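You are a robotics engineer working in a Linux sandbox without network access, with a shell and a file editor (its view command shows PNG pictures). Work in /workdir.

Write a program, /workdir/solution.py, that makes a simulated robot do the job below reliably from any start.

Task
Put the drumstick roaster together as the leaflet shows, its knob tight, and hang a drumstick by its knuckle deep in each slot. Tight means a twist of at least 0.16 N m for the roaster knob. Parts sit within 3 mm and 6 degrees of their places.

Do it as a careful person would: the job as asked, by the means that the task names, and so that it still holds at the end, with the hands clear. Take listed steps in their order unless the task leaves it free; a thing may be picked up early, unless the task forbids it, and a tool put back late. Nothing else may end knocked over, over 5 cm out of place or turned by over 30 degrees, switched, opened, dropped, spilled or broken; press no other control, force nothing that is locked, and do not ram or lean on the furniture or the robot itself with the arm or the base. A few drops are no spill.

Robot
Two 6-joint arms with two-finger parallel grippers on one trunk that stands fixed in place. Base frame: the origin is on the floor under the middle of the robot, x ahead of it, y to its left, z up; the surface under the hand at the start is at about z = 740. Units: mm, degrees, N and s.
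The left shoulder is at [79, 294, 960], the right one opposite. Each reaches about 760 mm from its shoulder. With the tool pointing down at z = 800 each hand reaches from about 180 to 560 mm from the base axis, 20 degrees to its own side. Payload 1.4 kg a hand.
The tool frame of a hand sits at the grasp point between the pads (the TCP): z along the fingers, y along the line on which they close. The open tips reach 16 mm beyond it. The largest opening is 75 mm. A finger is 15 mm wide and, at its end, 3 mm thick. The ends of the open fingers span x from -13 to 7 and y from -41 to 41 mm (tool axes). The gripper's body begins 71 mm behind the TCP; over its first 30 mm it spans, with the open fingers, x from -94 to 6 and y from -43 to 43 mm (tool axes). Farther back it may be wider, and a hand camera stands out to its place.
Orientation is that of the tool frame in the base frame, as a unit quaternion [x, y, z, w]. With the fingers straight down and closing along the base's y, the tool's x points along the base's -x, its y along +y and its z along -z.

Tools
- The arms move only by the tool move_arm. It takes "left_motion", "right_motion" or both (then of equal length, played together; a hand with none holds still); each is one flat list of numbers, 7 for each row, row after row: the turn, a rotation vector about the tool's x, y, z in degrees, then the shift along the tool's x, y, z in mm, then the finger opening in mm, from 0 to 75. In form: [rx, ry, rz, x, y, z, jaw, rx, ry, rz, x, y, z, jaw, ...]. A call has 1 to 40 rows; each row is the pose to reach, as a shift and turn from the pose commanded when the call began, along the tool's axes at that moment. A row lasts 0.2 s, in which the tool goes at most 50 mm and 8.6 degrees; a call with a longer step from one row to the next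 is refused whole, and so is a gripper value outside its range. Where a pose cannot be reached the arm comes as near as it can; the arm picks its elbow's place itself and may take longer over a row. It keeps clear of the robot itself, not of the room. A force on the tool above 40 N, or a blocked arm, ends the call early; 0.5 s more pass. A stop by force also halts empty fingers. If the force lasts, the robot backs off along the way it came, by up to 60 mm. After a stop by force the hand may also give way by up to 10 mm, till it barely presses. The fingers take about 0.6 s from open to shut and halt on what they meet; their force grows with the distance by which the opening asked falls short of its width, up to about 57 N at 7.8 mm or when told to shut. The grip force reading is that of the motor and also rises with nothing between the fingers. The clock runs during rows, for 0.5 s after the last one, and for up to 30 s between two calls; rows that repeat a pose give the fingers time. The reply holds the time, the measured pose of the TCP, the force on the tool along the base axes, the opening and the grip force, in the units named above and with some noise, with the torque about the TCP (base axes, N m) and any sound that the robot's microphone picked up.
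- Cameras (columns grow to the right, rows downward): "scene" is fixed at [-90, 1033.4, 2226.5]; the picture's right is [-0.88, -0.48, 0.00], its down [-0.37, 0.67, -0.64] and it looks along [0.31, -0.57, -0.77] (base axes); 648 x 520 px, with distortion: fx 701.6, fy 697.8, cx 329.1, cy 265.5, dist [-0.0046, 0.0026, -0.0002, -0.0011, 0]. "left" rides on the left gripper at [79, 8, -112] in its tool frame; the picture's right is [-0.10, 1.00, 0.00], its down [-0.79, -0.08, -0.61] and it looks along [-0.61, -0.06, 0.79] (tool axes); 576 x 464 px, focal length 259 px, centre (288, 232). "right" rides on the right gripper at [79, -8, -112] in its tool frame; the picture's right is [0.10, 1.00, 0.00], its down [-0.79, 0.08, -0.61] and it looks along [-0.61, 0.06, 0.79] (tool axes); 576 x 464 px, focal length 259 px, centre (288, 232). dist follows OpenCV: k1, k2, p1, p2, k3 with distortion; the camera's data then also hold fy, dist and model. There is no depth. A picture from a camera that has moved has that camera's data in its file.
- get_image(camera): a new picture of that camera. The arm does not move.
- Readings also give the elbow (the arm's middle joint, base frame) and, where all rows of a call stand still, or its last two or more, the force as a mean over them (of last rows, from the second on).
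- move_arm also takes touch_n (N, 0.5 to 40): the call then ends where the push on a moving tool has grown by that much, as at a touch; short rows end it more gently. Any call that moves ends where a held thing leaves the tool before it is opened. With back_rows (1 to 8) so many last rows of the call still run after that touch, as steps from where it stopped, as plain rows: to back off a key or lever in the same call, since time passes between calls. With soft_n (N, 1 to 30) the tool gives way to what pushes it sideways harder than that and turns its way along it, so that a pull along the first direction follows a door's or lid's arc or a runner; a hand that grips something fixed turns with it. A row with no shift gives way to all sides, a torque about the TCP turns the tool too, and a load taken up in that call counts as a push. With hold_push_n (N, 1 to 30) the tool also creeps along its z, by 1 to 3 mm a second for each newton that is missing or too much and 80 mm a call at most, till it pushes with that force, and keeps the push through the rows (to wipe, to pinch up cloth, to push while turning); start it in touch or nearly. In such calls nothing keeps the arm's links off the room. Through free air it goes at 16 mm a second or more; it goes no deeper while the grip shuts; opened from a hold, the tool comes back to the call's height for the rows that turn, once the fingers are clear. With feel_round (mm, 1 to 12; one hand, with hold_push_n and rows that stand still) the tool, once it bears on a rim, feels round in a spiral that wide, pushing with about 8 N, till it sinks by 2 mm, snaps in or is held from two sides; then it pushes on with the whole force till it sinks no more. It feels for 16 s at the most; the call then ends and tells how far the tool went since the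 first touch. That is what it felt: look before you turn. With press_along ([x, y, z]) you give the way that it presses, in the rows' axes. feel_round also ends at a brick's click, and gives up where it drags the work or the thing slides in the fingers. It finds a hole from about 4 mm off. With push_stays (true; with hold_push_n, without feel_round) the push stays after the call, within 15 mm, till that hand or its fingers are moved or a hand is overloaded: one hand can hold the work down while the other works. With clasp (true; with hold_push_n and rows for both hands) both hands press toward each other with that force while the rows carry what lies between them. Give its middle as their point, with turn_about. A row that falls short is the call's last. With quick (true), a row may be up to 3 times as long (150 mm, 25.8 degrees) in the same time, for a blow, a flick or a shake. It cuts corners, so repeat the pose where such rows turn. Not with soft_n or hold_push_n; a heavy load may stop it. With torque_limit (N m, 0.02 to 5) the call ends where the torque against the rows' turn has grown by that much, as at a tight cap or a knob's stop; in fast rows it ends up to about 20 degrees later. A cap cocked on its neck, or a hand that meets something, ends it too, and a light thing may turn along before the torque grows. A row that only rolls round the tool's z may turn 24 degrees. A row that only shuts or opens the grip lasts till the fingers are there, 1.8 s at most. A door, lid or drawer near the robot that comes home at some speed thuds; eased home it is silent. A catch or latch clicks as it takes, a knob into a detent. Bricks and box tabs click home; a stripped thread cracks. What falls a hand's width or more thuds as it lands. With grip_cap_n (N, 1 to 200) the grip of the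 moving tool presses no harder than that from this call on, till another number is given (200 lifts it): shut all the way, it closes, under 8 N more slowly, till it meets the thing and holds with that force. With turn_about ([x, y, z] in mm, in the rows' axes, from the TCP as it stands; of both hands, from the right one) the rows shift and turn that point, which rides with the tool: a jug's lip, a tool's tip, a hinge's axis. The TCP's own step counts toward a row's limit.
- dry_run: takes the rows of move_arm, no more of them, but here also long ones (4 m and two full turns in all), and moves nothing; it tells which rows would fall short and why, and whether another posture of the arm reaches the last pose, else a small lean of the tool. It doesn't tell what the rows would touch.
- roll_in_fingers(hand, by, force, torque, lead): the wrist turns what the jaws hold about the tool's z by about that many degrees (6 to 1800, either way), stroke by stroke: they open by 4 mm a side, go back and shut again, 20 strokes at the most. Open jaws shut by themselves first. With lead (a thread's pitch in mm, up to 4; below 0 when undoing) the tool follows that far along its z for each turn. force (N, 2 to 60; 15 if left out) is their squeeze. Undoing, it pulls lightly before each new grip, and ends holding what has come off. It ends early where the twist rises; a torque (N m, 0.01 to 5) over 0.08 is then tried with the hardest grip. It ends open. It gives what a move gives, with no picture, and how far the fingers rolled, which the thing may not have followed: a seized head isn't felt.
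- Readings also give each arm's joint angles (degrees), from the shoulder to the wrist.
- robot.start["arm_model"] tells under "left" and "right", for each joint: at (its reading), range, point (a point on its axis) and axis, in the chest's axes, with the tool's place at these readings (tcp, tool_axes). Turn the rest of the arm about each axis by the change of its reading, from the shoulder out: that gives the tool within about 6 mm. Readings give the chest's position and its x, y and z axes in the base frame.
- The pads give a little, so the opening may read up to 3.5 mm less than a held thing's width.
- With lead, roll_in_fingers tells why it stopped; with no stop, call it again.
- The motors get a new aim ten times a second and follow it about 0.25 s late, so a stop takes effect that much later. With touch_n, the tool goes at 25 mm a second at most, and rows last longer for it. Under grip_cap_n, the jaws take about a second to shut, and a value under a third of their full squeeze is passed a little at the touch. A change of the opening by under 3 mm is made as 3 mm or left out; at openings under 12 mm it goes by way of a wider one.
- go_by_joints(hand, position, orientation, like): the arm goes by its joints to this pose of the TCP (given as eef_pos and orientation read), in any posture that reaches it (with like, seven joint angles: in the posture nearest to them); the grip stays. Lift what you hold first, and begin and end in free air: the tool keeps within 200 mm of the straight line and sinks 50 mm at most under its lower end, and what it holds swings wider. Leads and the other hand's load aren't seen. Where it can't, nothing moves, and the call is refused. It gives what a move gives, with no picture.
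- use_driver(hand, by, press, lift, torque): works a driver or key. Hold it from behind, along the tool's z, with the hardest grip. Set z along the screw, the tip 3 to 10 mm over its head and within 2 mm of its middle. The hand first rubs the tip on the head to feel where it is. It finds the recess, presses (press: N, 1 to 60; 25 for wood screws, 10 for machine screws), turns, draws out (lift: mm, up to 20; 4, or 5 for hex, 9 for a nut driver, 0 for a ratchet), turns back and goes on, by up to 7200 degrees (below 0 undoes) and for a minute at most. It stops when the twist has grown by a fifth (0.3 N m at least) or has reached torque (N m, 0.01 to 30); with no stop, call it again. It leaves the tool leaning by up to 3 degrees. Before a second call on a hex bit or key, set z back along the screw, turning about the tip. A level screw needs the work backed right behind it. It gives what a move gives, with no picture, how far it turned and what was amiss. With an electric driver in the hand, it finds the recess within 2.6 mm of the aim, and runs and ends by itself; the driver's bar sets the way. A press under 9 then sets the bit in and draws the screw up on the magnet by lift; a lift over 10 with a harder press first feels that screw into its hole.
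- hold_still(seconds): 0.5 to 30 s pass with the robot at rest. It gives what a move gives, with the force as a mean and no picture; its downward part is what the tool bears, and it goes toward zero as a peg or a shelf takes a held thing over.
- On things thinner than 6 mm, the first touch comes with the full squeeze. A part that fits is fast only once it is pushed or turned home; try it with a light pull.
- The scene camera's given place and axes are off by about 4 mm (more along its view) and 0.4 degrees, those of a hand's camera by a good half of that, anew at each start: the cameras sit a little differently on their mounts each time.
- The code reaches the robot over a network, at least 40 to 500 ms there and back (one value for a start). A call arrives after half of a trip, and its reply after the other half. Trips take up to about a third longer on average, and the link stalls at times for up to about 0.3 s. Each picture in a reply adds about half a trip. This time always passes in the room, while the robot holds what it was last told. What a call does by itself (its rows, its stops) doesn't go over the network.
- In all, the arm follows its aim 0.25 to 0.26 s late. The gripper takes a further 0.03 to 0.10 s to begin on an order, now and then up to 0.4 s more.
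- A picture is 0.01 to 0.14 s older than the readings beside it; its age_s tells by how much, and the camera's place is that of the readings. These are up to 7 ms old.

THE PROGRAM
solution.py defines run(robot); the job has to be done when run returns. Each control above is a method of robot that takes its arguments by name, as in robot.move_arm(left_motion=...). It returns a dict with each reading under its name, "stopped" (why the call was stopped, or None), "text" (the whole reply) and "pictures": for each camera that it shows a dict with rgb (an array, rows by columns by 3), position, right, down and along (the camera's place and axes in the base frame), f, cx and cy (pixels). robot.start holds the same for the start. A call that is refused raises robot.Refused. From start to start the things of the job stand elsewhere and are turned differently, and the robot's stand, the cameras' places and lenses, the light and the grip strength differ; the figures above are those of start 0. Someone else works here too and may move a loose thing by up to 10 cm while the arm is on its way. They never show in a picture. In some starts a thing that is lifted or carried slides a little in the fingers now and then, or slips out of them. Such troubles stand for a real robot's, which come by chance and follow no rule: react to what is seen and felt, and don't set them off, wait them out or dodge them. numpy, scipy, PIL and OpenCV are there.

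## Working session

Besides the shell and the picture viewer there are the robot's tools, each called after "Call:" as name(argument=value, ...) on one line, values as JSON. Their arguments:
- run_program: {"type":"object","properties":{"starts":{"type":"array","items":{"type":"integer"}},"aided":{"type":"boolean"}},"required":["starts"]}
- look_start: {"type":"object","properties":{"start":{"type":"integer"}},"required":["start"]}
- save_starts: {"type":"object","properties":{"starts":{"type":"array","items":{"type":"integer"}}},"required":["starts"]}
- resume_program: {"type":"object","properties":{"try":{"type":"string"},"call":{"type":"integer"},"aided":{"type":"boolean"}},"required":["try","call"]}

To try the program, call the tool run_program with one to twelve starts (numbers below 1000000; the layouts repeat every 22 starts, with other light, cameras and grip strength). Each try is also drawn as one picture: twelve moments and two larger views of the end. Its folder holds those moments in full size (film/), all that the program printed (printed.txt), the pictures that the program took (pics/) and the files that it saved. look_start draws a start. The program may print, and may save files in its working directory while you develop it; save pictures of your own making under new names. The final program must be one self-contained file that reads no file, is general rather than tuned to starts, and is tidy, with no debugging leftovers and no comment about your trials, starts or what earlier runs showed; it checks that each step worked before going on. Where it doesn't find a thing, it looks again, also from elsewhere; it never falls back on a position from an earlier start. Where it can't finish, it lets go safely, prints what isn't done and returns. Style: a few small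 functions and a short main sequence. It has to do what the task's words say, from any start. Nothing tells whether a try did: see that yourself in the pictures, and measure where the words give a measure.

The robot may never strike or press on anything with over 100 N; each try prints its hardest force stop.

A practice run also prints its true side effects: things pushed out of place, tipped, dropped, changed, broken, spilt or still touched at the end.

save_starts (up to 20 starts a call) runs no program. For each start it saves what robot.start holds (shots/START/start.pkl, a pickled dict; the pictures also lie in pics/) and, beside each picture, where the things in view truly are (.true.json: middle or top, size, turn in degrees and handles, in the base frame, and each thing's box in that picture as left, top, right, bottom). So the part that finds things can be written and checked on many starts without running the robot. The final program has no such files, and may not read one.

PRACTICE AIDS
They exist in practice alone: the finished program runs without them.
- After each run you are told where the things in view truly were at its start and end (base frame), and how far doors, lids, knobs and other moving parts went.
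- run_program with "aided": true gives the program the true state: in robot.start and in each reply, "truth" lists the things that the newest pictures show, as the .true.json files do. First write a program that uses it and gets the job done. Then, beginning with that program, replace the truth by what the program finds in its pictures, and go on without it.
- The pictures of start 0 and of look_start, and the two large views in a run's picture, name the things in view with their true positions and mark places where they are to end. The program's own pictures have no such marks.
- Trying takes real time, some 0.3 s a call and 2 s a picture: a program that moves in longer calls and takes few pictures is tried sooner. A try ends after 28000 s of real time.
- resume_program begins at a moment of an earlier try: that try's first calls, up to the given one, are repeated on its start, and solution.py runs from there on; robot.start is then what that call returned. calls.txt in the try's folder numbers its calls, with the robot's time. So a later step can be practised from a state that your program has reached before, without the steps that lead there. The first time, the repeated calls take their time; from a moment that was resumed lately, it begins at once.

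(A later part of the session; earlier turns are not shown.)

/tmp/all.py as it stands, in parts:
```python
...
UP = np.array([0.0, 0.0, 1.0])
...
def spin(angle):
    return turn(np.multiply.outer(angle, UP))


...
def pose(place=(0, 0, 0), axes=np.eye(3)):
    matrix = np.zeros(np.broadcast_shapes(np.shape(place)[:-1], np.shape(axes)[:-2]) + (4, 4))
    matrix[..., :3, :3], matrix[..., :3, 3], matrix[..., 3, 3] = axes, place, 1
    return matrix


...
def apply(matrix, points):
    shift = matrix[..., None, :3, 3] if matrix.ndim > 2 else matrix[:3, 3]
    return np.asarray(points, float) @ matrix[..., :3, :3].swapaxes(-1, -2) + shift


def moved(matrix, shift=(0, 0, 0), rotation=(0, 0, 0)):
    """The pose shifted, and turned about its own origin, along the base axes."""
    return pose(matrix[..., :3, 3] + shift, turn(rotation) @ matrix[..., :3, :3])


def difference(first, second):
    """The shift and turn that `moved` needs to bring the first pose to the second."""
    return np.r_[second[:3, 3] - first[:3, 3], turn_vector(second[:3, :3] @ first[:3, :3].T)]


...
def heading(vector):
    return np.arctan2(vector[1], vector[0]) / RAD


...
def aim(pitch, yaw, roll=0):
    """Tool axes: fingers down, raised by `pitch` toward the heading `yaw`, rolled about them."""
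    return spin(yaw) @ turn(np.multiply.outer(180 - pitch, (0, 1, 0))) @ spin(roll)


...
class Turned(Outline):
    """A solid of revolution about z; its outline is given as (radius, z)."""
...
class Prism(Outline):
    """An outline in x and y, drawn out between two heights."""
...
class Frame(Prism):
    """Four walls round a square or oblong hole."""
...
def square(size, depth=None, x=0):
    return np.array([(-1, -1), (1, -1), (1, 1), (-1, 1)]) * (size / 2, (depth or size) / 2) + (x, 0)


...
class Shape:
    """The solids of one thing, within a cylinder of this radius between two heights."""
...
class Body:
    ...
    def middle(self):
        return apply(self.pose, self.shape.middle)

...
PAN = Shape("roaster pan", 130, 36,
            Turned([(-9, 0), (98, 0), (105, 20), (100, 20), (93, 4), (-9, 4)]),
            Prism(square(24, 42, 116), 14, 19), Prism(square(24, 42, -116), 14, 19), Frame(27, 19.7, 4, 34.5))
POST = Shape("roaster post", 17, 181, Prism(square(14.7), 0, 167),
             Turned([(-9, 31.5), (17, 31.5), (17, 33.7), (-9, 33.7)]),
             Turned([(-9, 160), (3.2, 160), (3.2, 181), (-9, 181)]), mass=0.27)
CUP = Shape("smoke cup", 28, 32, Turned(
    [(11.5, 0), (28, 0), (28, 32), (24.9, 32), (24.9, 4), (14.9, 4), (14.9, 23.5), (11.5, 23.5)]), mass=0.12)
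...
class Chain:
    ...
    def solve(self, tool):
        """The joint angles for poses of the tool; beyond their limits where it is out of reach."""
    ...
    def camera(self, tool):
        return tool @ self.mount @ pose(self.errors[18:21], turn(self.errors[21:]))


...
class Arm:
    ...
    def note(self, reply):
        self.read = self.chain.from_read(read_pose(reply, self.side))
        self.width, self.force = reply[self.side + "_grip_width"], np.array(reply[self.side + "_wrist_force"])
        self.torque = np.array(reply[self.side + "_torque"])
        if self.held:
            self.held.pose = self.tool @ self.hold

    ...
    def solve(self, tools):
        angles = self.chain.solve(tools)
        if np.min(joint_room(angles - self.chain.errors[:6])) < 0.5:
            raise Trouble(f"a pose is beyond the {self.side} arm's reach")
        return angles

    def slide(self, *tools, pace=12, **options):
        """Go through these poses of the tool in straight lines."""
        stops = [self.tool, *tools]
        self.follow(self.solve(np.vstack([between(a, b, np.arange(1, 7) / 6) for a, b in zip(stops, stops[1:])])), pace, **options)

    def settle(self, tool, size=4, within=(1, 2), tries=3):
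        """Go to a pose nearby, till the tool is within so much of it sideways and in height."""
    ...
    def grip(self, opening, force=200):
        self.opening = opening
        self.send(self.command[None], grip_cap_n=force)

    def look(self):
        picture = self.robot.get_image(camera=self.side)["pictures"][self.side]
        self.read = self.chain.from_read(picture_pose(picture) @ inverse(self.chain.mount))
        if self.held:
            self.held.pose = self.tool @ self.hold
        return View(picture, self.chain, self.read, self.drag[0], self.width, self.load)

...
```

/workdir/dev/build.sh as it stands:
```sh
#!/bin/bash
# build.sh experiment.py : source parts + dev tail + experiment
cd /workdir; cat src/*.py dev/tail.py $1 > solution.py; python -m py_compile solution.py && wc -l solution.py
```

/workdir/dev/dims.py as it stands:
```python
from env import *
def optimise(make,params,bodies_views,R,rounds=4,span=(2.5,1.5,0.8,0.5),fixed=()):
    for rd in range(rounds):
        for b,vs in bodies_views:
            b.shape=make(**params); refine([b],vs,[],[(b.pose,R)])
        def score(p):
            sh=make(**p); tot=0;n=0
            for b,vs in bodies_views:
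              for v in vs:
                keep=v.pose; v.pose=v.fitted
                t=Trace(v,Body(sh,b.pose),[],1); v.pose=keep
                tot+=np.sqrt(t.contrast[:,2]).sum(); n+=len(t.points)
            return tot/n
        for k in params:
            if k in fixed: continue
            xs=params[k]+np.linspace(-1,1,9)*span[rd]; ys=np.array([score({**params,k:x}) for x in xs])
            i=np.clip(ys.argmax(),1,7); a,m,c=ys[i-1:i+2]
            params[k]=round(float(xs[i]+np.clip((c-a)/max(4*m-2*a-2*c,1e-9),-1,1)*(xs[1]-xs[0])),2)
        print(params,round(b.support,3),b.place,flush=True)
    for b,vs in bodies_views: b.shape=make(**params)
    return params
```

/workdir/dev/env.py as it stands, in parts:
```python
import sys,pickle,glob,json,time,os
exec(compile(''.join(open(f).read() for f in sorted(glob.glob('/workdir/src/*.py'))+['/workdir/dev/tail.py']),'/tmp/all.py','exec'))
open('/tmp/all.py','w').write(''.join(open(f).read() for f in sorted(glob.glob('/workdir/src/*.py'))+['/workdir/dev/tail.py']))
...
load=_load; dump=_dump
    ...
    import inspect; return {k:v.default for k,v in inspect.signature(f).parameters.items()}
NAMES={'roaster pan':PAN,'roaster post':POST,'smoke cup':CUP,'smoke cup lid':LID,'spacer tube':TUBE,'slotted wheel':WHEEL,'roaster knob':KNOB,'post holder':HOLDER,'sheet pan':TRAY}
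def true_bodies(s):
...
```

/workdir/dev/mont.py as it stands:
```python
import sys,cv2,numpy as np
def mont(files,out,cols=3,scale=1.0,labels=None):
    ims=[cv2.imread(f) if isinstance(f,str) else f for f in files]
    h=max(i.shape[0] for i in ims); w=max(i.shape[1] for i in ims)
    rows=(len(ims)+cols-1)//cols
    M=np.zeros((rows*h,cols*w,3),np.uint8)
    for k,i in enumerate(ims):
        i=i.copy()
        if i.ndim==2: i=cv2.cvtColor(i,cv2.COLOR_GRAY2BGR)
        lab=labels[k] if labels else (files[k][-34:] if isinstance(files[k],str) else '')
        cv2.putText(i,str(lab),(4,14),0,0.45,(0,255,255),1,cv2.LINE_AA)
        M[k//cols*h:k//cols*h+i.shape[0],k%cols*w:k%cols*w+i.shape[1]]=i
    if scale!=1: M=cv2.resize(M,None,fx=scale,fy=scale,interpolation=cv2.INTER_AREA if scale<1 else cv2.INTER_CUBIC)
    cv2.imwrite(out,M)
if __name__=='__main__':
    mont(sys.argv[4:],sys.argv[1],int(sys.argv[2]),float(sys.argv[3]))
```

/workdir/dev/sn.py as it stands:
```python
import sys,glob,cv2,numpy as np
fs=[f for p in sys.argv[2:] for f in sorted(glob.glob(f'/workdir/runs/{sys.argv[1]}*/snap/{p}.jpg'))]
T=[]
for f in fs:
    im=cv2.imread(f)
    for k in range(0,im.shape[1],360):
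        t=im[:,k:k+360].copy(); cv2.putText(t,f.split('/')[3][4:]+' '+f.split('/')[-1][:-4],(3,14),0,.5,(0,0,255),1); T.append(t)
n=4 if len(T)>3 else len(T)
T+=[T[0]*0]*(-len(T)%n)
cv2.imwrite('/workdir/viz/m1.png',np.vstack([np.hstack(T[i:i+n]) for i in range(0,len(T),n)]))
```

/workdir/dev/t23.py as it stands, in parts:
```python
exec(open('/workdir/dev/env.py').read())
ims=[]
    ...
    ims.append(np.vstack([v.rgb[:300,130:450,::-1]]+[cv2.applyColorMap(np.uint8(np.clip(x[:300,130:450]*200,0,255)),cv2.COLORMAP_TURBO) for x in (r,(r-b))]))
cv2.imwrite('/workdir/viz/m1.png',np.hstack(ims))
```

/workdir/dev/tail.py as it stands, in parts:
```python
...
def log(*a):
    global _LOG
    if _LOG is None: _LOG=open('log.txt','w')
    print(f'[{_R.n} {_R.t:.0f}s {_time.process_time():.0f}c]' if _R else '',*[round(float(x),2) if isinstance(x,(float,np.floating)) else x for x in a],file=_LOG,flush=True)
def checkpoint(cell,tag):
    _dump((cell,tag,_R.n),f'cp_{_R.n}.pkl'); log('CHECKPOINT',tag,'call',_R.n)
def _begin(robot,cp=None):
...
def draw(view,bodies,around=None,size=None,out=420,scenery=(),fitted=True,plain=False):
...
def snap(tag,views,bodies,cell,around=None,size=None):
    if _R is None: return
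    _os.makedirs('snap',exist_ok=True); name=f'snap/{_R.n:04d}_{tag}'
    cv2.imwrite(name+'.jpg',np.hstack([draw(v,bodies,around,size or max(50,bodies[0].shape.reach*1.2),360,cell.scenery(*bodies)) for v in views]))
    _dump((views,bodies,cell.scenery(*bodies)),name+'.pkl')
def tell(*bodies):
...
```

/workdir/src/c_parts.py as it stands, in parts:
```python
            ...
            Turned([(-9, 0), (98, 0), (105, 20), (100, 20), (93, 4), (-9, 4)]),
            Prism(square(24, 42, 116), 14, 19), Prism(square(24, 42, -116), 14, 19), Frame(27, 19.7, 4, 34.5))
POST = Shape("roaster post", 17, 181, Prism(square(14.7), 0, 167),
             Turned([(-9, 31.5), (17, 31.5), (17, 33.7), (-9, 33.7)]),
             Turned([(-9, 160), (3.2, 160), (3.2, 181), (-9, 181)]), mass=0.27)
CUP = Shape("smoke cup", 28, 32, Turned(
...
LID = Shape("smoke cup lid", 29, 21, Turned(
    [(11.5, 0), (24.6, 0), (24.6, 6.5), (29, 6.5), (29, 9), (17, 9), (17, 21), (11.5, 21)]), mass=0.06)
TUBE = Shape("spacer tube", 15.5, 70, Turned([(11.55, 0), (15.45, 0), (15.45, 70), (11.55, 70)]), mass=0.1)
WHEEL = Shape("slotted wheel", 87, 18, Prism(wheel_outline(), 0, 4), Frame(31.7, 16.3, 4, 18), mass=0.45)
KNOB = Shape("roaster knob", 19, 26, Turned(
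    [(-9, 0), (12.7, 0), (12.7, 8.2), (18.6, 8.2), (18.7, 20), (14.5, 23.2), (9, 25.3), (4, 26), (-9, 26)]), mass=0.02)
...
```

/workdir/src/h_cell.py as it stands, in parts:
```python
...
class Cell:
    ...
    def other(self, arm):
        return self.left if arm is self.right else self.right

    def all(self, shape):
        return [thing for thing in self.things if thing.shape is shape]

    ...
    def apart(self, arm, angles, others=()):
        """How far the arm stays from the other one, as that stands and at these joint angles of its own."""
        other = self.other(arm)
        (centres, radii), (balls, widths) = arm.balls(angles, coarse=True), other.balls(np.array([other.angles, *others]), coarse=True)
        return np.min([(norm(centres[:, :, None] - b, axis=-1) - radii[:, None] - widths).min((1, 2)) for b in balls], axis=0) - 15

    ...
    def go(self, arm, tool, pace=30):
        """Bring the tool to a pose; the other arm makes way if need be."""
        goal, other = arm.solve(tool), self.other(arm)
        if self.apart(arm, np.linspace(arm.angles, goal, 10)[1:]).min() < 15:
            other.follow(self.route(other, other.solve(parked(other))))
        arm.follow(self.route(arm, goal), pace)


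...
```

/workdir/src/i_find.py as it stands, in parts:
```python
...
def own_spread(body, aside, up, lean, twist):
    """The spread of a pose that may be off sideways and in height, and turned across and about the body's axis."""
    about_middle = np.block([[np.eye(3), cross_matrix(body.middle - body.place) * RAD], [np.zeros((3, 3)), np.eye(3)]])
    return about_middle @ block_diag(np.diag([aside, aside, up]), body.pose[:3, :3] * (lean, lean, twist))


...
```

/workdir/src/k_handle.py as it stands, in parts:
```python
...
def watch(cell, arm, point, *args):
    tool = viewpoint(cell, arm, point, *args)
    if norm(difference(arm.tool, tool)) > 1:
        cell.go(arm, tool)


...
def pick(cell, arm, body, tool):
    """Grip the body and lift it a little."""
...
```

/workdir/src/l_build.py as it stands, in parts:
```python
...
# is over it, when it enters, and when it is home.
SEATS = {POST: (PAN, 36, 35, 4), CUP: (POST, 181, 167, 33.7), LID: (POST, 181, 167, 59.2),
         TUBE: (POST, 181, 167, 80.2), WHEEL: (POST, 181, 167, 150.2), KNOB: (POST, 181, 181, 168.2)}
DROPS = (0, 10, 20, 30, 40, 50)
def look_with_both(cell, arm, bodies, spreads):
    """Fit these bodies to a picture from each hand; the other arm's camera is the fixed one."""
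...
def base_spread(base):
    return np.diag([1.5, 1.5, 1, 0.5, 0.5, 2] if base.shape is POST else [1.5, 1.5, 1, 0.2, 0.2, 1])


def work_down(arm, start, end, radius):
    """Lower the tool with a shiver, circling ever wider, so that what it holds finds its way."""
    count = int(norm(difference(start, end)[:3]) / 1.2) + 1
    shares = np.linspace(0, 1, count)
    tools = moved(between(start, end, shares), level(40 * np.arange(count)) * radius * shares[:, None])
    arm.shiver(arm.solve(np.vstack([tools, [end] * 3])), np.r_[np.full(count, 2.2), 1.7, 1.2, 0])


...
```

```bash
cd /workdir && cat > dev/t24.py <<'EOF'
import sys; sys.path.insert(0,'/workdir/dev')
exec(open('/workdir/dev/env.py').read()); exec(open('/workdir/dev/dims.py').read().replace('from env import *',''))
S=[load(f) for f in sorted(glob.glob('/workdir/runs/021_start*/snap/*.pkl'))]
def of(sh,n=12): return [(b,vs) for vs,bs,sc in S for b in bs[:1] if b.shape is sh][:n]
def post(w,f0,f1,fr,top,sr): return Shape("roaster post", 17, 181, Prism(square(w), 0, top),Turned([(-9, f0), (fr, f0), (fr, f1), (-9, f1)]),Turned([(-9, 160), (sr, 160), (sr, 181), (-9, 181)]))
bv=[x for k,x in enumerate(of(POST,99)) if k%6 in(0,3,4)]
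for b,vs in bv: b.pose=b.pose@pose(UP*2)
optimise(post,dict(w=14.7,f0=28.5,f1=32.5,fr=17,top=166,sr=3.2),bv,np.diag([1,1,1.5,.5,.5,1]),3,(2,1,.5))
ims=[draw(vs[-1],[b],apply(b.pose,UP*z),28,300,plain=p) for p in(0,1) for b,vs in bv[1:3] for z in (25,168)]
ims+=[draw(vs[0],[b],apply(b.pose,UP*z),28,300,plain=p) for p in(0,1) for b,vs in bv[1:3] for z in (25,168)]
cv2.imwrite('/workdir/viz/m1.png',np.vstack([np.hstack(ims[i:i+4]) for i in range(0,16,4)]))
EOF
python dev/t24.py
```

```text
{'w': 14.72, 'f0': 28.59, 'f1': 32.14, 'fr': 16.94, 'top': 164.65, 'sr': 3.22} 0.677 [462.47 -96.7  793.01]
{'w': 14.8, 'f0': 28.27, 'f1': 31.97, 'fr': 16.96, 'top': 164.61, 'sr': 3.17} 0.684 [462.4  -96.86 793.14]
{'w': 14.88, 'f0': 28.12, 'f1': 31.89, 'fr': 17.01, 'top': 164.62, 'sr': 3.17} 0.703 [462.2  -97.01 793.31]
```

View /workdir/viz/m1.png

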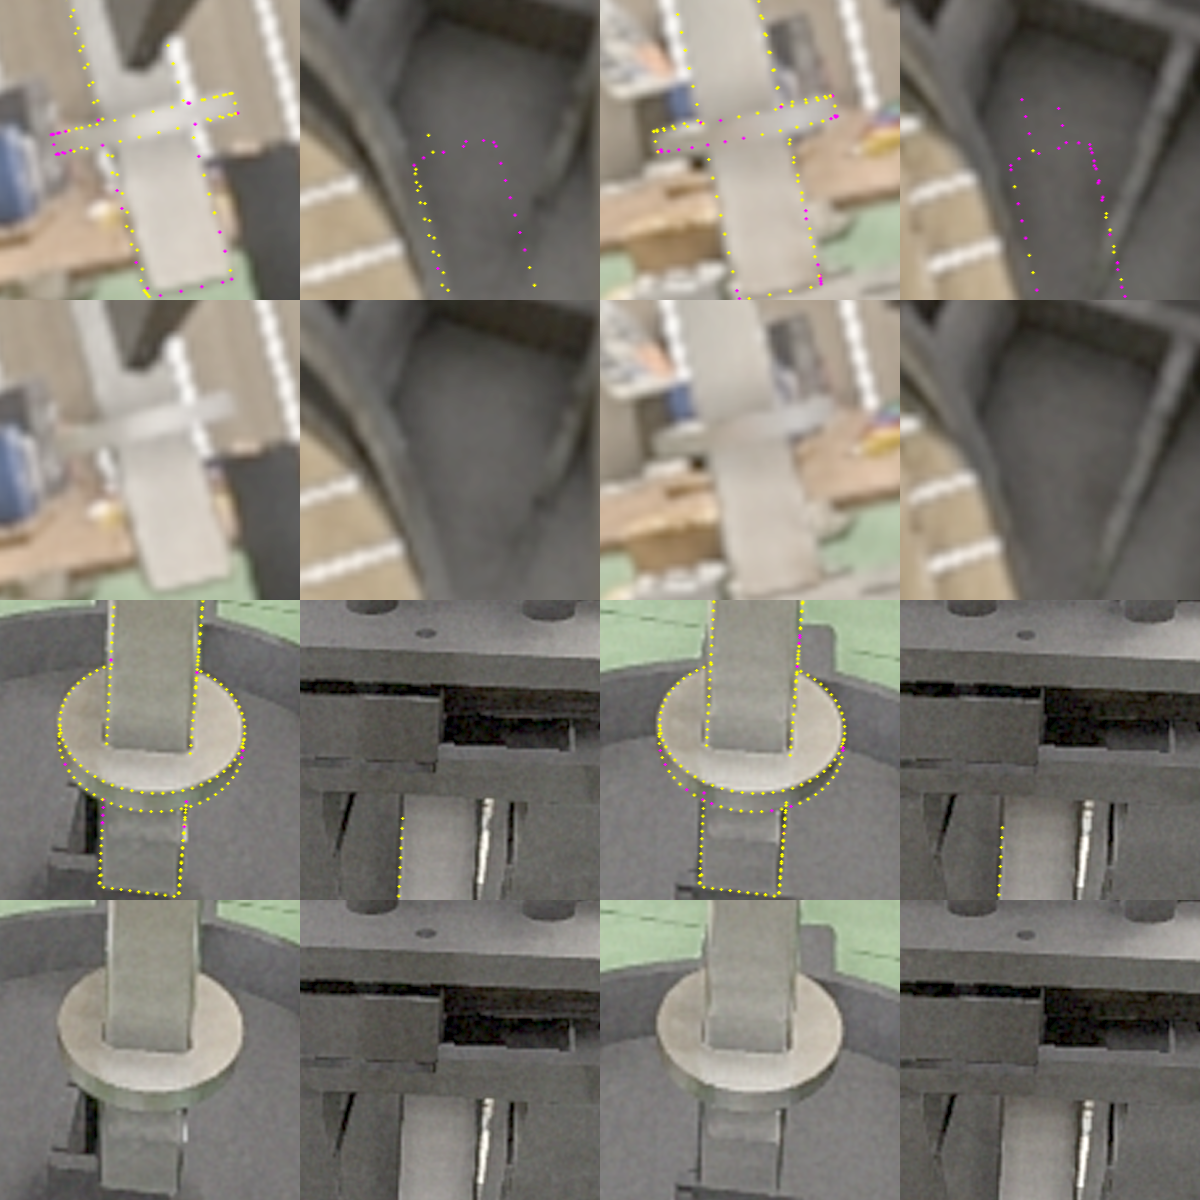

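```bash
cd /workdir && cat > dev/t24.py <<'EOF'
import sys; sys.path.insert(0,'/workdir/dev')
exec(open('/workdir/dev/env.py').read()); exec(open('/workdir/dev/dims.py').read().replace('from env import *',''))
S=[load(f) for f in sorted(glob.glob('/workdir/runs/021_start*/snap/*.pkl'))]
def post(w,f0,f1,fr,top,sr,h): return Shape("roaster post", 17, 181, Prism(square(w), 0, top),Turned([(-9, f0), (fr, f0), (fr, f1), (-9, f1)]),Turned([(-9, 160), (sr, 160), (sr, h), (-9, h)]))
bv=[(bs[1],vs[1:]) for vs,bs,sc in S if len(bs)==2 and bs[1].shape is POST and bs[0].shape is CUP][::3]+[(bs[0],vs[:1]) for vs,bs,sc in S if len(bs)==1 and bs[0].shape is POST and len(vs)==2]
for b,vs in bv: b.pose=b.pose@pose(UP*2)
optimise(post,dict(w=14.9,f0=28.2,f1=32,fr=17,top=166,sr=3.2,h=181),bv,np.diag([1,1,1.5,.5,.5,1]),2,(2,1,.5),('f0','f1','fr'))
ims=[draw(vs[-1],[b],apply(b.pose,UP*168),22,250,plain=p) for p in(0,1) for b,vs in bv[:6]]
def pan(o,i,h): return Shape("roaster pan", 130, 36,*PAN.solids[:3], Frame(o, i, 4, h))
bv=[(bs[1],vs) for vs,bs,sc in S if len(bs)==2 and bs[1].shape is PAN][::3]
optimise(pan,dict(o=27,i=19.7,h=35),bv,np.diag([1,1,1,.3,.3,1]),2,(2,1,.5))
ims+=[draw(v,[b],apply(b.pose,UP*28),28,250,plain=p) for p in(0,1) for b,vs in bv for v in vs]
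cv2.imwrite('/workdir/viz/m1.png',np.vstack([np.hstack(ims[i:i+6]) for i in range(0,24,6)]))
EOF
python dev/t24.py
```

```text
{'w': 14.83, 'f0': 28.2, 'f1': 32, 'fr': 17, 'top': 164.0, 'sr': 3.45, 'h': 180.97} 0.591 [ 262.66 -387.1   742.1 ]
{'w': 14.81, 'f0': 28.2, 'f1': 32, 'fr': 17, 'top': 164.08, 'sr': 3.41, 'h': 180.95} 0.579 [ 262.43 -386.93  742.22]
{'o': 27.19, 'i': 18.57, 'h': 34.29} 0.648 [461.29 -96.38 739.19]
{'o': 27.53, 'i': 18.82, 'h': 34.25} 0.55 [461.3  -96.29 739.19]
```

View /workdir/viz/m1.png

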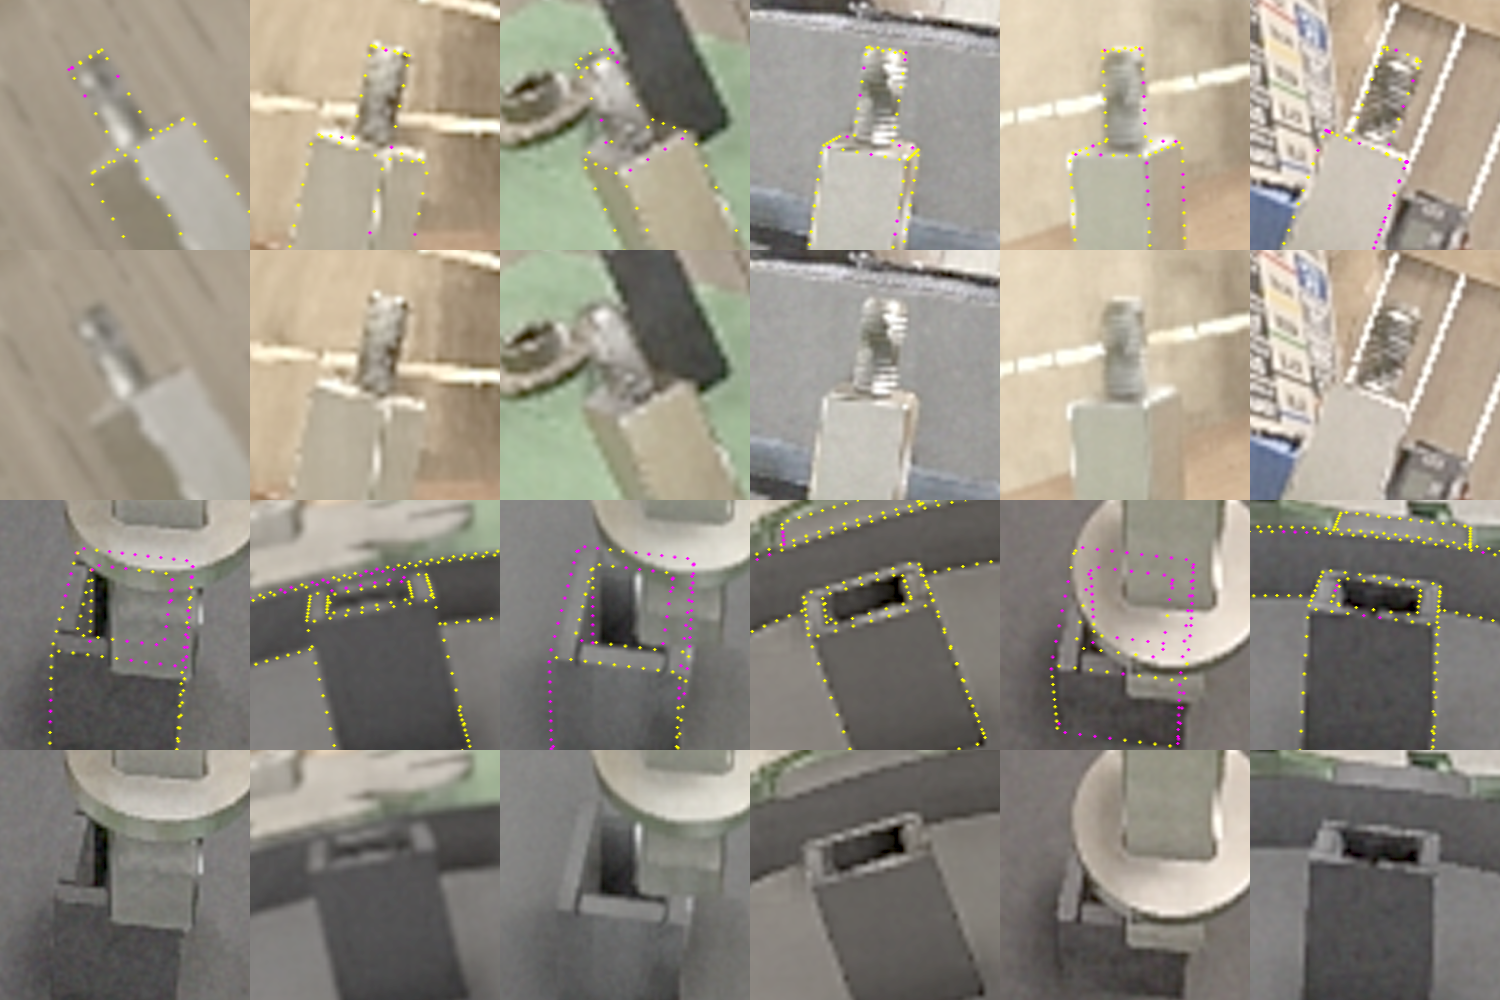

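```bash
cd /workdir && python - <<'EOF'
def sub(f,a,b):
    s=open(f).read(); assert a in s,(f,a); open(f,'w').write(s.replace(a,b,1))
c='src/c_parts.py'
sub(c,"Prism(square(14.7), 0, 167)","Prism(square(14.85), 0, 164.2)")
sub(c,"[(-9, 31.5), (17, 31.5), (17, 33.7), (-9, 33.7)]","[(-9, 28.2), (17, 28.2), (17, 32), (-9, 32)]")
sub(c,"(3.2, 160), (3.2, 181)","(3.4, 160), (3.4, 181)")
sub(c,"Frame(27, 19.7, 4, 34.5)","Frame(27.2, 19.2, 4, 35)")
sub('src/l_build.py','''{POST: (PAN, 36, 35, 4), CUP: (POST, 181, 167, 33.7), LID: (POST, 181, 167, 59.2),
         TUBE: (POST, 181, 167, 80.2), WHEEL: (POST, 181, 167, 150.2), KNOB: (POST, 181, 181, 168.2)}''','''{POST: (PAN, 36, 35, 7.5), CUP: (POST, 181, 164, 32), LID: (POST, 181, 164, 58),
         TUBE: (POST, 181, 164, 79.2), WHEEL: (POST, 181, 164, 149.3), KNOB: (POST, 181, 181, 167.3)}''')
sub('src/h_cell.py',"if self.apart(arm, np.linspace","if not other.held and self.apart(arm, np.linspace")
EOF
cat > dev/x2.py <<'EOF'
def brief(r): return [l for l in r['text'].split('\n') if not any(l.startswith(s+x) for s in('left','right') for x in ('_eef','_ori','_wrist','_tor','_grip','_joint','_elbow','_mean',' joints')) and not l.startswith(('chest','taken','truth'))]
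def run(robot):
    cell=_begin(robot,'/workdir/runs/021_start1/cp_193.pkl'); arm=cell.right; L=cell.left
    knob,wheel,post=[cell.all(s)[0] for s in (KNOB,WHEEL,POST)]
    tool=pose(knob.place+UP*22,aim(0,heading(knob.place-arm.chain.base)))
    pick(cell,arm,knob,tool)
    def tool_at(h):
        p=apply(wheel.pose,UP*(h-149.3)); t=pose(p,spin(heading(p-arm.chain.base)-heading(-arm.tool[:3,0]))@arm.tool[:3,:3]); t=pose(p,aim(0,heading(p-arm.chain.base)))
        return moved(t,p-(t@arm.hold)[:3,3])
    cell.go(arm,moved(tool_at(198),(-25,0,0)))
    mouth=apply(post.pose,UP*181)
    watch(cell,L,mouth,arm.chain.camera(tool_at(198))[:3,3]-mouth,arm.solve(np.array([tool_at(190)@pose(axes=spin(a)) for a in(-100,-50,0,50,100)])))
    sp=lambda:[own_spread(knob,1.5,1.5,1,1),base_spread(wheel),base_spread(post)]
    look_with_both(cell,arm,[knob,wheel,post],sp())
    arm.settle(tool_at(188)); look_with_both(cell,arm,[knob,wheel,post],sp()); arm.settle(tool_at(186))
    work_down(arm,tool_at(186),tool_at(168),1.5); log('down',difference(tool_at(181),arm.tool))
    look_with_both(cell,arm,[knob,wheel,post],sp()); checkpoint(cell,'knob on')
    for k in range(6):
        r=_R.roll_in_fingers(hand='right',by=720,force=12,torque=0.25,lead=1.25); arm.note(r); log(brief(r),difference(tool_at(181),arm.tool),arm.width)
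        v=L.look(); tell(knob,wheel,post); snap('roll',[v],[knob,wheel],cell,None,50)
        if 'twist' in r['text'] or 'tight' in r['text']: break
EOF
dev/build.sh dev/x2.py
```

```text
1585 solution.py
```

Call:
resume_program(try="021_start1", call=193, aided=true)

```text
start 1: the program ran to its end; ended at 576 s after 31 calls; force stops 0; side effects: none; picture: runs/022_start1/film.png
truly, at the start (base frame, mm): roaster pan middle [433.0, -153.0, 758.0], turned 6.0 degrees; roaster post middle [588.0, -519.0, 830.0], turned -172.0 degrees; smoke cup middle [324.0, -366.0, 756.0], turned -59.0 degrees; smoke cup lid middle [486.0, -663.0, 750.0], turned -174.0 degrees; spacer tube middle [373.0, -446.0, 775.0], turned 125.0 degrees; slotted wheel middle [500.0, -380.0, 761.0], turned -90.0 degrees; chicken drumstick middle [330.0, 224.0, 762.0], turned 155.0 degrees; chicken drumstick middle [397.0, 221.0, 762.0], turned -22.0 degrees; chicken drumstick middle [464.0, 218.0, 762.0], turned 151.0 degrees; chicken drumstick middle [531.0, 214.0, 762.0], turned -22.0 degrees; chicken drumstick middle [323.0, 83.0, 762.0], turned 156.0 degrees; chicken drumstick middle [390.0, 79.0, 762.0], turned -28.0 degrees; chicken drumstick middle [457.0, 76.0, 762.0], turned 159.0 degrees; chicken drumstick middle [523.0, 72.0, 762.0], turned -26.0 degrees; roaster knob middle [282.0, -501.0, 753.0], turned 153.0 degrees; sheet pan middle [427.0, 148.0, 746.0], turned -93.0 degrees
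truly, at the end (base frame, mm): roaster pan middle [433.0, -153.0, 758.0], turned 6.0 degrees; roaster post middle [433.0, -153.0, 838.0], turned -180.0 degrees; smoke cup lid middle [434.0, -153.0, 816.0], turned -118.0 degrees; spacer tube middle [433.0, -152.0, 862.0], turned 141.0 degrees; slotted wheel middle [433.0, -153.0, 906.0], turned -95.0 degrees; chicken drumstick middle [330.0, 224.0, 762.0], turned 155.0 degrees; chicken drumstick middle [397.0, 221.0, 762.0], turned -22.0 degrees; chicken drumstick middle [464.0, 218.0, 762.0], turned 151.0 degrees; chicken drumstick middle [531.0, 214.0, 762.0], turned -22.0 degrees; chicken drumstick middle [323.0, 83.0, 762.0], turned 156.0 degrees; chicken drumstick middle [390.0, 79.0, 762.0], turned -28.0 degrees; chicken drumstick middle [457.0, 76.0, 762.0], turned 159.0 degrees; chicken drumstick middle [523.0, 72.0, 762.0], turned -26.0 degrees; roaster knob middle [433.0, -153.0, 934.0], turned 49.0 degrees; wheel rest middle [500.0, -380.0, 746.0], turned -90.0 degrees; sheet pan middle [427.0, 148.0, 746.0], turned -93.0 degrees
```

```bash
cd /workdir && cat > dev/lg.sh <<'EOF'
#!/bin/bash
# lg.sh run pattern width
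cat /workdir/runs/$1*/log.txt | grep -E "${2:-.}" | sed 's/np.float64//g; s/  */ /g; s/\[ /[/g; s/ \]/]/g' | cut -c1-${3:-200}
EOF
chmod +x dev/lg.sh; dev/lg.sh 022 . 330; python dev/sn.py 022 '*'
```

```text
[198 432s 2c] pick roaster knob 0.69 [-0.72 1.12 1.05 0.03 -0.07 0.]
[204 445s 2c] at grip [-0.33 0.95 0.57 0.25 0.16 0.01]
[205 447s 2c] gripped 36.5 [0.34 0.55 0.24 0.16 -0.05 0.01]
[206 449s 2c] lifted [-0.41 0.95 -0.46 0.19 0.17 0.]
[207 449s 2c] hold roaster knob [0.72] [-0.17 -0.26 0.37 -0.57 0.44 -0.01] 36.5
[211 457s 3c] both [(' knob', 0.65, 143), ('wheel', 0.73, 944), (' post', 0.23, 16)] [-0.56 0.89 0.42 -0.19 0.81 -0.] [-1.01 -0.31 -0.03 0.06 -0.04 -0.04] [-0.5 -0.08 -0.23 0.03 -0.17 0.01] view [0.27 1.34 -0.77]
[211 457s 3c] true: knob [407.0, -153.0, 960.0] err [-6.16 -4.88 0.25] tilt 1/0.5 yaw -142/66 | wheel [434.0, -154.0, 906.0] err [-7.88 -4.84 0.15] tilt 0/0.9 yaw -85/4 | post [433.0, -153.0, 838.0] err [-5.74 -5.88 -2.91] tilt 0/1.2 yaw -174/3
[216 466s 3c] both [(' knob', 0.63, 140), ('wheel', 0.73, 1004), (' post', 0.48, 27)] [-0.85 -0.3 0.41 -0.19 0.5 -0.01] [-0.12 -0.03 -0.07 -0. 0.01 0.06] [-0.65 0.41 0.2 -0.12 -0.23 0.12] view [-0.24 1.28 -0.58]
[216 466s 3c] true: knob [433.0, -154.0, 949.0] err [-7.57 -4.97 0.68] tilt 1/0.9 yaw -141/66 | wheel [434.0, -154.0, 906.0] err [-8. -4.87 0.08] tilt 0/0.9 yaw -85/4 | post [433.0, -153.0, 838.0] err [-6.76 -5.28 -2.71] tilt 0/1.1 yaw -174/3
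[218 475s 3c] down [-1.29 0.53 -5.59 0.58 -0.16 0.15]
[220 475s 4c] both [(' knob', 0.64, 139), ('wheel', 0.71, 1053), (' post', 0.12, 5)] [-0.16 -0.22 0.4 -0.23 0.65 -0.] [-1.46 0.6 0.1 -0.13 -0.3 -0.28] [0.07 -0.3 -0.02 0.1 0.02 0.04] view [0.12 1.12 0.07]
[220 475s 4c] true: knob [432.0, -153.0, 936.0] err [-7.19 -5.46 0.61] tilt 1/0.9 yaw -142/66 | wheel [432.0, -153.0, 906.0] err [-7.5 -5.25 0.18] tilt 1/0.7 yaw -86/3 | post [433.0, -153.0, 839.0] err [-6.66 -5.73 -3.72] tilt 1/1.0 yaw -174/3
[220 475s 4c] CHECKPOINT knob on call 220
[221 538s 4c] ['time: 537.6', 'fingers rolled: 460.0', 'strokes: 4'] [4.08 2.65 -14.82 -0.24 0.1 -97.16] 74.9
[222 538s 4c] true: knob [433.0, -153.0, 935.0] err [-2.54 -1.58 -7.94] tilt 0/1.6 yaw 121/-31 | wheel [433.0, -153.0, 906.0] err [-8.5 -5.25 0.18] tilt 0/0.7 yaw -91/3 | post [433.0, -153.0, 838.0] err [-6.66 -5.73 -2.72] tilt 0/1.0 yaw -179/3
[223 576s 4c] ['time: 575.6', 'fingers rolled: 63.0', 'strokes: 3', 'stopped: the twist at the wrist rose to the torque asked for'] [1.59 2.66 -20.6 0.09 -0.18 53.4] 55.4
[224 576s 4c] true: knob [433.0, -153.0, 934.0] err [-6.38 -3.05 -12.73] tilt 0/1.4 yaw 49/120 | wheel [433.0, -153.0, 906.0] err [-8.5 -5.25 0.18] tilt 0/0.7 yaw -95/3 | post [433.0, -153.0, 838.0] err [-6.66 -5.73 -2.72] tilt 0/1.0 yaw -180/3
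```

View /workdir/viz/m1.png

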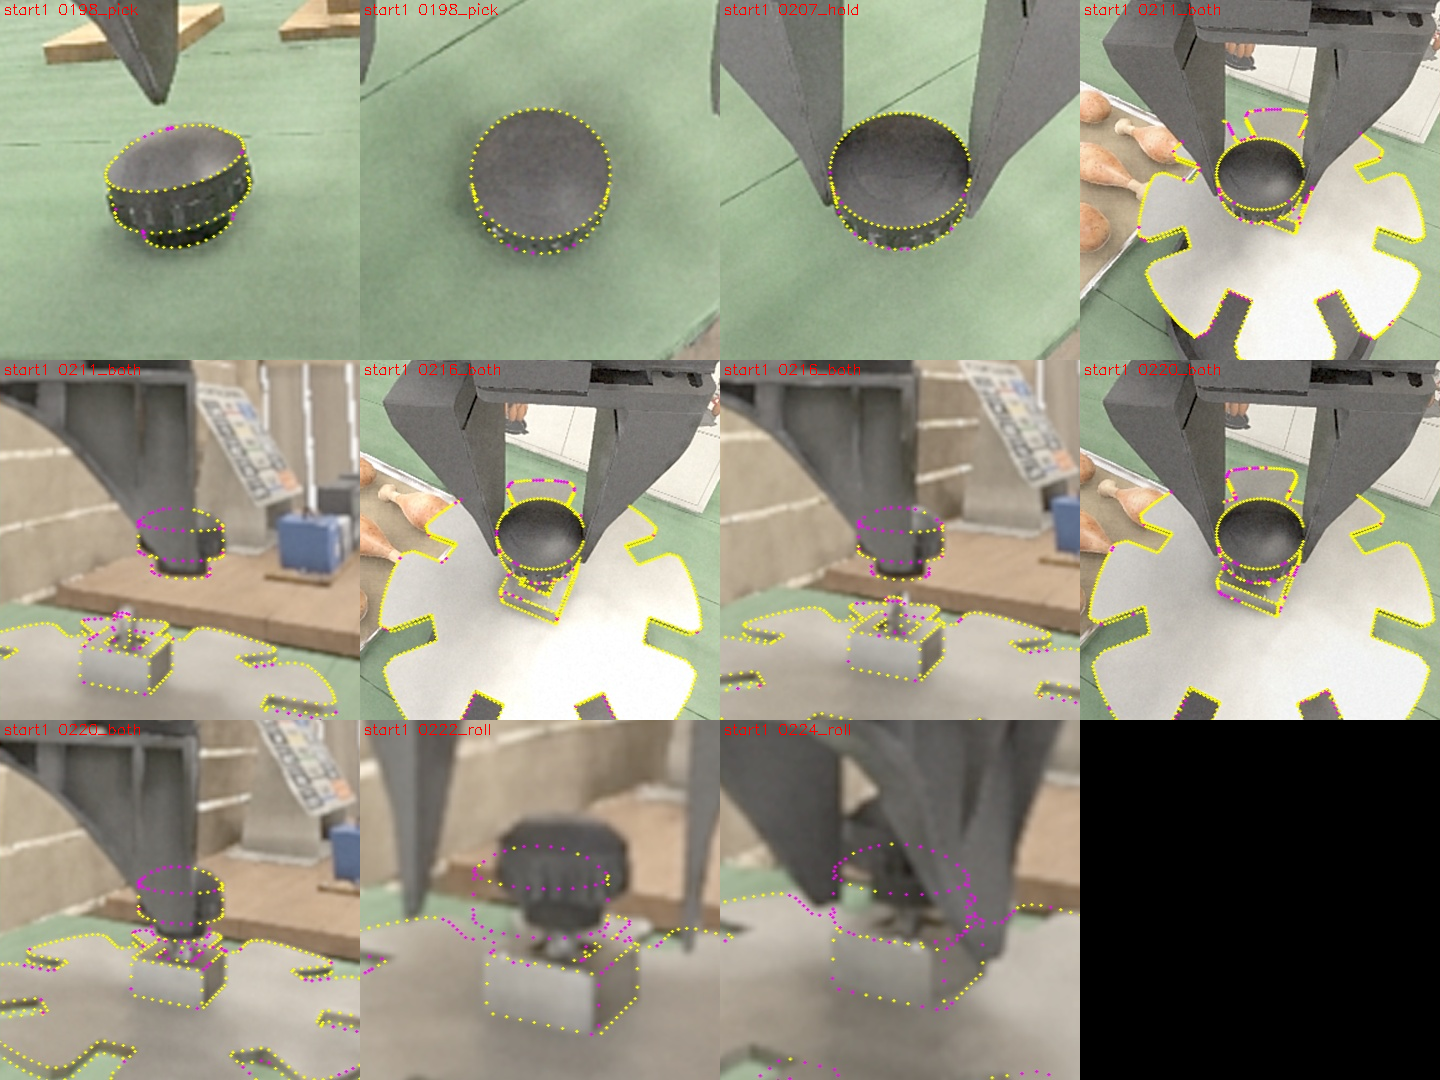

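```bash
cd /workdir && cat > dev/x2.py <<'EOF'
def run(robot):
    cell=_begin(robot,'/workdir/runs/022_start1/cp_220.pkl'); arm=cell.right; L=cell.left
    knob,wheel,post=[cell.all(s)[0] for s in (KNOB,WHEEL,POST)]
    arm.load=0; arm.settle(arm.tool,tries=1); arm.held=None
    p=knob.middle.copy(); h=heading(p-arm.chain.base)
    def at(a,dz): return pose(p+UP*(9-dz),aim(0,h+a))
    for k in range(16):
        dz=min(k*0.5,8)
        arm.opening=50; arm.grip(50); arm.slide(at(0,dz),at(90,dz),pace=30); arm.settle(at(90,dz),2.4,tries=1)
        arm.grip(0,12); w=arm.width; t0=arm.torque[2]
        try: arm.slide(at(0,dz),at(-90,dz),pace=30,torque_limit=0.35); stop=0
        except Trouble as e: stop=1
        log(k,'w',w,_R.last['right_gripper_force'],'torque',t0,arm.torque[2],'lag',difference(at(-90,dz),arm.tool))
        v=L.look(); tell(knob,post); snap('roll',[v],[wheel],cell,p,40)
        if k==0: log([t for t in _R.truth if 'knob' in t['name']])
        if stop: break
    checkpoint(cell,'tight')
    arm.grip(50)
EOF
dev/build.sh dev/x2.py
```

```text
1582 solution.py
```

Call:
resume_program(try="022_start1", call=220, aided=true)

```text
start 1: the program ran to its end; ended at 743 s after 80 calls; force stops 0; side effects: none; picture: runs/023_start1/film.png
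truly, at the start (base frame, mm): roaster pan middle [433.0, -153.0, 758.0], turned 6.0 degrees; roaster post middle [588.0, -519.0, 830.0], turned -172.0 degrees; smoke cup middle [324.0, -366.0, 756.0], turned -59.0 degrees; smoke cup lid middle [486.0, -663.0, 750.0], turned -174.0 degrees; spacer tube middle [373.0, -446.0, 775.0], turned 125.0 degrees; slotted wheel middle [500.0, -380.0, 761.0], turned -90.0 degrees; chicken drumstick middle [330.0, 224.0, 762.0], turned 155.0 degrees; chicken drumstick middle [397.0, 221.0, 762.0], turned -22.0 degrees; chicken drumstick middle [464.0, 218.0, 762.0], turned 151.0 degrees; chicken drumstick middle [531.0, 214.0, 762.0], turned -22.0 degrees; chicken drumstick middle [323.0, 83.0, 762.0], turned 156.0 degrees; chicken drumstick middle [390.0, 79.0, 762.0], turned -28.0 degrees; chicken drumstick middle [457.0, 76.0, 762.0], turned 159.0 degrees; chicken drumstick middle [523.0, 72.0, 762.0], turned -26.0 degrees; roaster knob middle [282.0, -501.0, 753.0], turned 153.0 degrees; sheet pan middle [427.0, 148.0, 746.0], turned -93.0 degrees
truly, at the end (base frame, mm): roaster pan middle [433.0, -153.0, 758.0], turned 6.0 degrees; smoke cup lid middle [434.0, -153.0, 816.0], turned -112.0 degrees; spacer tube middle [432.0, -152.0, 862.0], turned 149.0 degrees; slotted wheel middle [433.0, -153.0, 906.0], turned -86.0 degrees; chicken drumstick middle [330.0, 224.0, 762.0], turned 155.0 degrees; chicken drumstick middle [397.0, 221.0, 762.0], turned -22.0 degrees; chicken drumstick middle [464.0, 218.0, 762.0], turned 151.0 degrees; chicken drumstick middle [531.0, 214.0, 762.0], turned -22.0 degrees; chicken drumstick middle [323.0, 83.0, 762.0], turned 156.0 degrees; chicken drumstick middle [390.0, 79.0,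 762.0], turned -28.0 degrees; chicken drumstick middle [457.0, 76.0, 762.0], turned 159.0 degrees; chicken drumstick middle [523.0, 72.0, 762.0], turned -26.0 degrees; roaster knob middle [433.0, -153.0, 929.0], turned -132.0 degrees; wheel rest middle [500.0, -380.0, 746.0], turned -90.0 degrees; sheet pan middle [427.0, 148.0, 746.0], turned -93.0 degrees; leaflet middle [802.0, -49.0, 873.0], turned -92.0 degrees
```

```bash
cd /workdir && dev/lg.sh 023 . 230 | sed 's/err \[[^]]*\]//g'
```

```text
[226 496s 1c] 0 w 37.0 7.7 torque -0.02 0.03 lag [0.96 -1.08 -0.69 -0.47 -0.12 0.32]
[227 496s 1c] true: knob [432.0, -154.0, 936.0]  tilt 0/0.8 yaw 38/66 | post [433.0, -153.0, 839.0]  tilt 0/1.0 yaw -177/3
[227 496s 1c] [{'name': 'roaster knob', 'centre': [432.0, -154.0, 936.0], 'size': [38.0, 38.0, 26.0], 'yaw': 38.0, 'tilt': 0, 'foot_top_z': [922.0, 949.0]}]
[232 516s 1c] 1 w 37.2 10.9 torque -0.01 0.03 lag [-0.27 -1.67 -1.92 -0.46 0.29 0.32]
[233 516s 1c] true: knob [431.0, -154.0, 935.0]  tilt 1/0.8 yaw -141/66 | post [432.0, -153.0, 839.0]  tilt 1/1.0 yaw -178/3
[238 537s 1c] 2 w 37.0 9.0 torque 0.02 0.05 lag [1.41 -1.5 -1.29 -0.63 -0.14 0.32]
[239 537s 1c] true: knob [432.0, -153.0, 934.0]  tilt 0/0.8 yaw 39/66 | post [433.0, -153.0, 839.0]  tilt 0/1.0 yaw -179/3
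[244 558s 1c] 3 w 37.0 11.2 torque -0.01 0.08 lag [0.9 -0.83 -2.68 -0.5 0.04 0.32]
[245 558s 1c] true: knob [432.0, -153.0, 934.0]  tilt 0/0.8 yaw -141/66 | post [433.0, -153.0, 839.0]  tilt 0/1.0 yaw -179/3
[250 578s 1c] 4 w 37.0 9.2 torque -0.02 0.06 lag [1.29 -1.02 -1.12 -0.5 -0.36 0.58]
[251 578s 1c] true: knob [433.0, -153.0, 933.0]  tilt 0/0.8 yaw 39/66 | post [433.0, -153.0, 839.0]  tilt 0/1.0 yaw -179/3
[256 599s 1c] 5 w 37.2 10.4 torque -0.03 0.0 lag [1.65 -1.83 -2.39 -0.63 -0.14 0.32]
[257 599s 1c] true: knob [432.0, -153.0, 933.0]  tilt 0/0.8 yaw -140/66 | post [433.0, -153.0, 839.0]  tilt 0/1.0 yaw -179/3
[262 619s 2c] 6 w 37.0 9.9 torque -0.01 0.05 lag [1.59 -0.54 -1.12 -0.54 -0.21 0.48]
[263 619s 2c] true: knob [433.0, -153.0, 932.0]  tilt 0/0.8 yaw 40/66 | post [433.0, -153.0, 839.0]  tilt 0/1.0 yaw -180/3
[268 640s 2c] 7 w 37.0 10.6 torque -0.01 0.04 lag [1.16 -1.23 -0.62 -0.4 -0.43 0.67]
[269 640s 2c] true: knob [433.0, -153.0, 931.0]  tilt 0/0.8 yaw -140/66 | post [433.0, -153.0, 839.0]  tilt 0/1.0 yaw -179/3
[274 660s 2c] 8 w 37.0 10.1 torque -0.03 0.06 lag [1.37 -0.93 0.26 -0.48 -0.53 0.32]
[275 660s 2c] true: knob [433.0, -153.0, 931.0]  tilt 0/0.8 yaw 40/66 | post [433.0, -153.0, 839.0]  tilt 0/1.0 yaw -179/3
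[280 681s 2c] 9 w 37.0 10.4 torque -0.02 0.04 lag [1.32 -1.84 -0.62 -0.64 -0.56 0.17]
[281 681s 2c] true: knob [432.0, -153.0, 930.0]  tilt 0/0.8 yaw -140/66 | post [433.0, -153.0, 839.0]  tilt 0/1.0 yaw -179/3
[286 702s 2c] 10 w 37.0 10.8 torque -0.01 0.06 lag [1.01 -1.65 -0.81 -0.57 -0.46 0.17]
[287 702s 2c] true: knob [432.0, -153.0, 929.0]  tilt 0/0.8 yaw 41/66 | post [433.0, -153.0, 839.0]  tilt 0/1.0 yaw -179/3
[292 723s 2c] 11 w 37.0 11.4 torque 0.05 0.22 lag [2.18 -1.96 -1.13 -0.67 -0.63 1.57]
[293 723s 2c] true: knob [433.0, -153.0, 929.0]  tilt 0/0.8 yaw -134/66 | post [433.0, -153.0, 838.0]  tilt 0/1.0 yaw 180/3
[298 741s 2c] STOP stopped in row 17 (right hand): the held thing left the tool; the commanded pose is now the measured one []
[298 741s 2c] 12 w 37.4 0.8 torque 0.02 0.09 lag [11.64 5.82 1.28 -0.93 -3.54 90.6]
[299 741s 2c] true: knob [427.0, -153.0, 929.0]  tilt 2/0.8 yaw -132/66 | post [430.0, -153.0, 839.0]  tilt 2/1.0 yaw -174/3
[299 741s 2c] CHECKPOINT tight call 299
```

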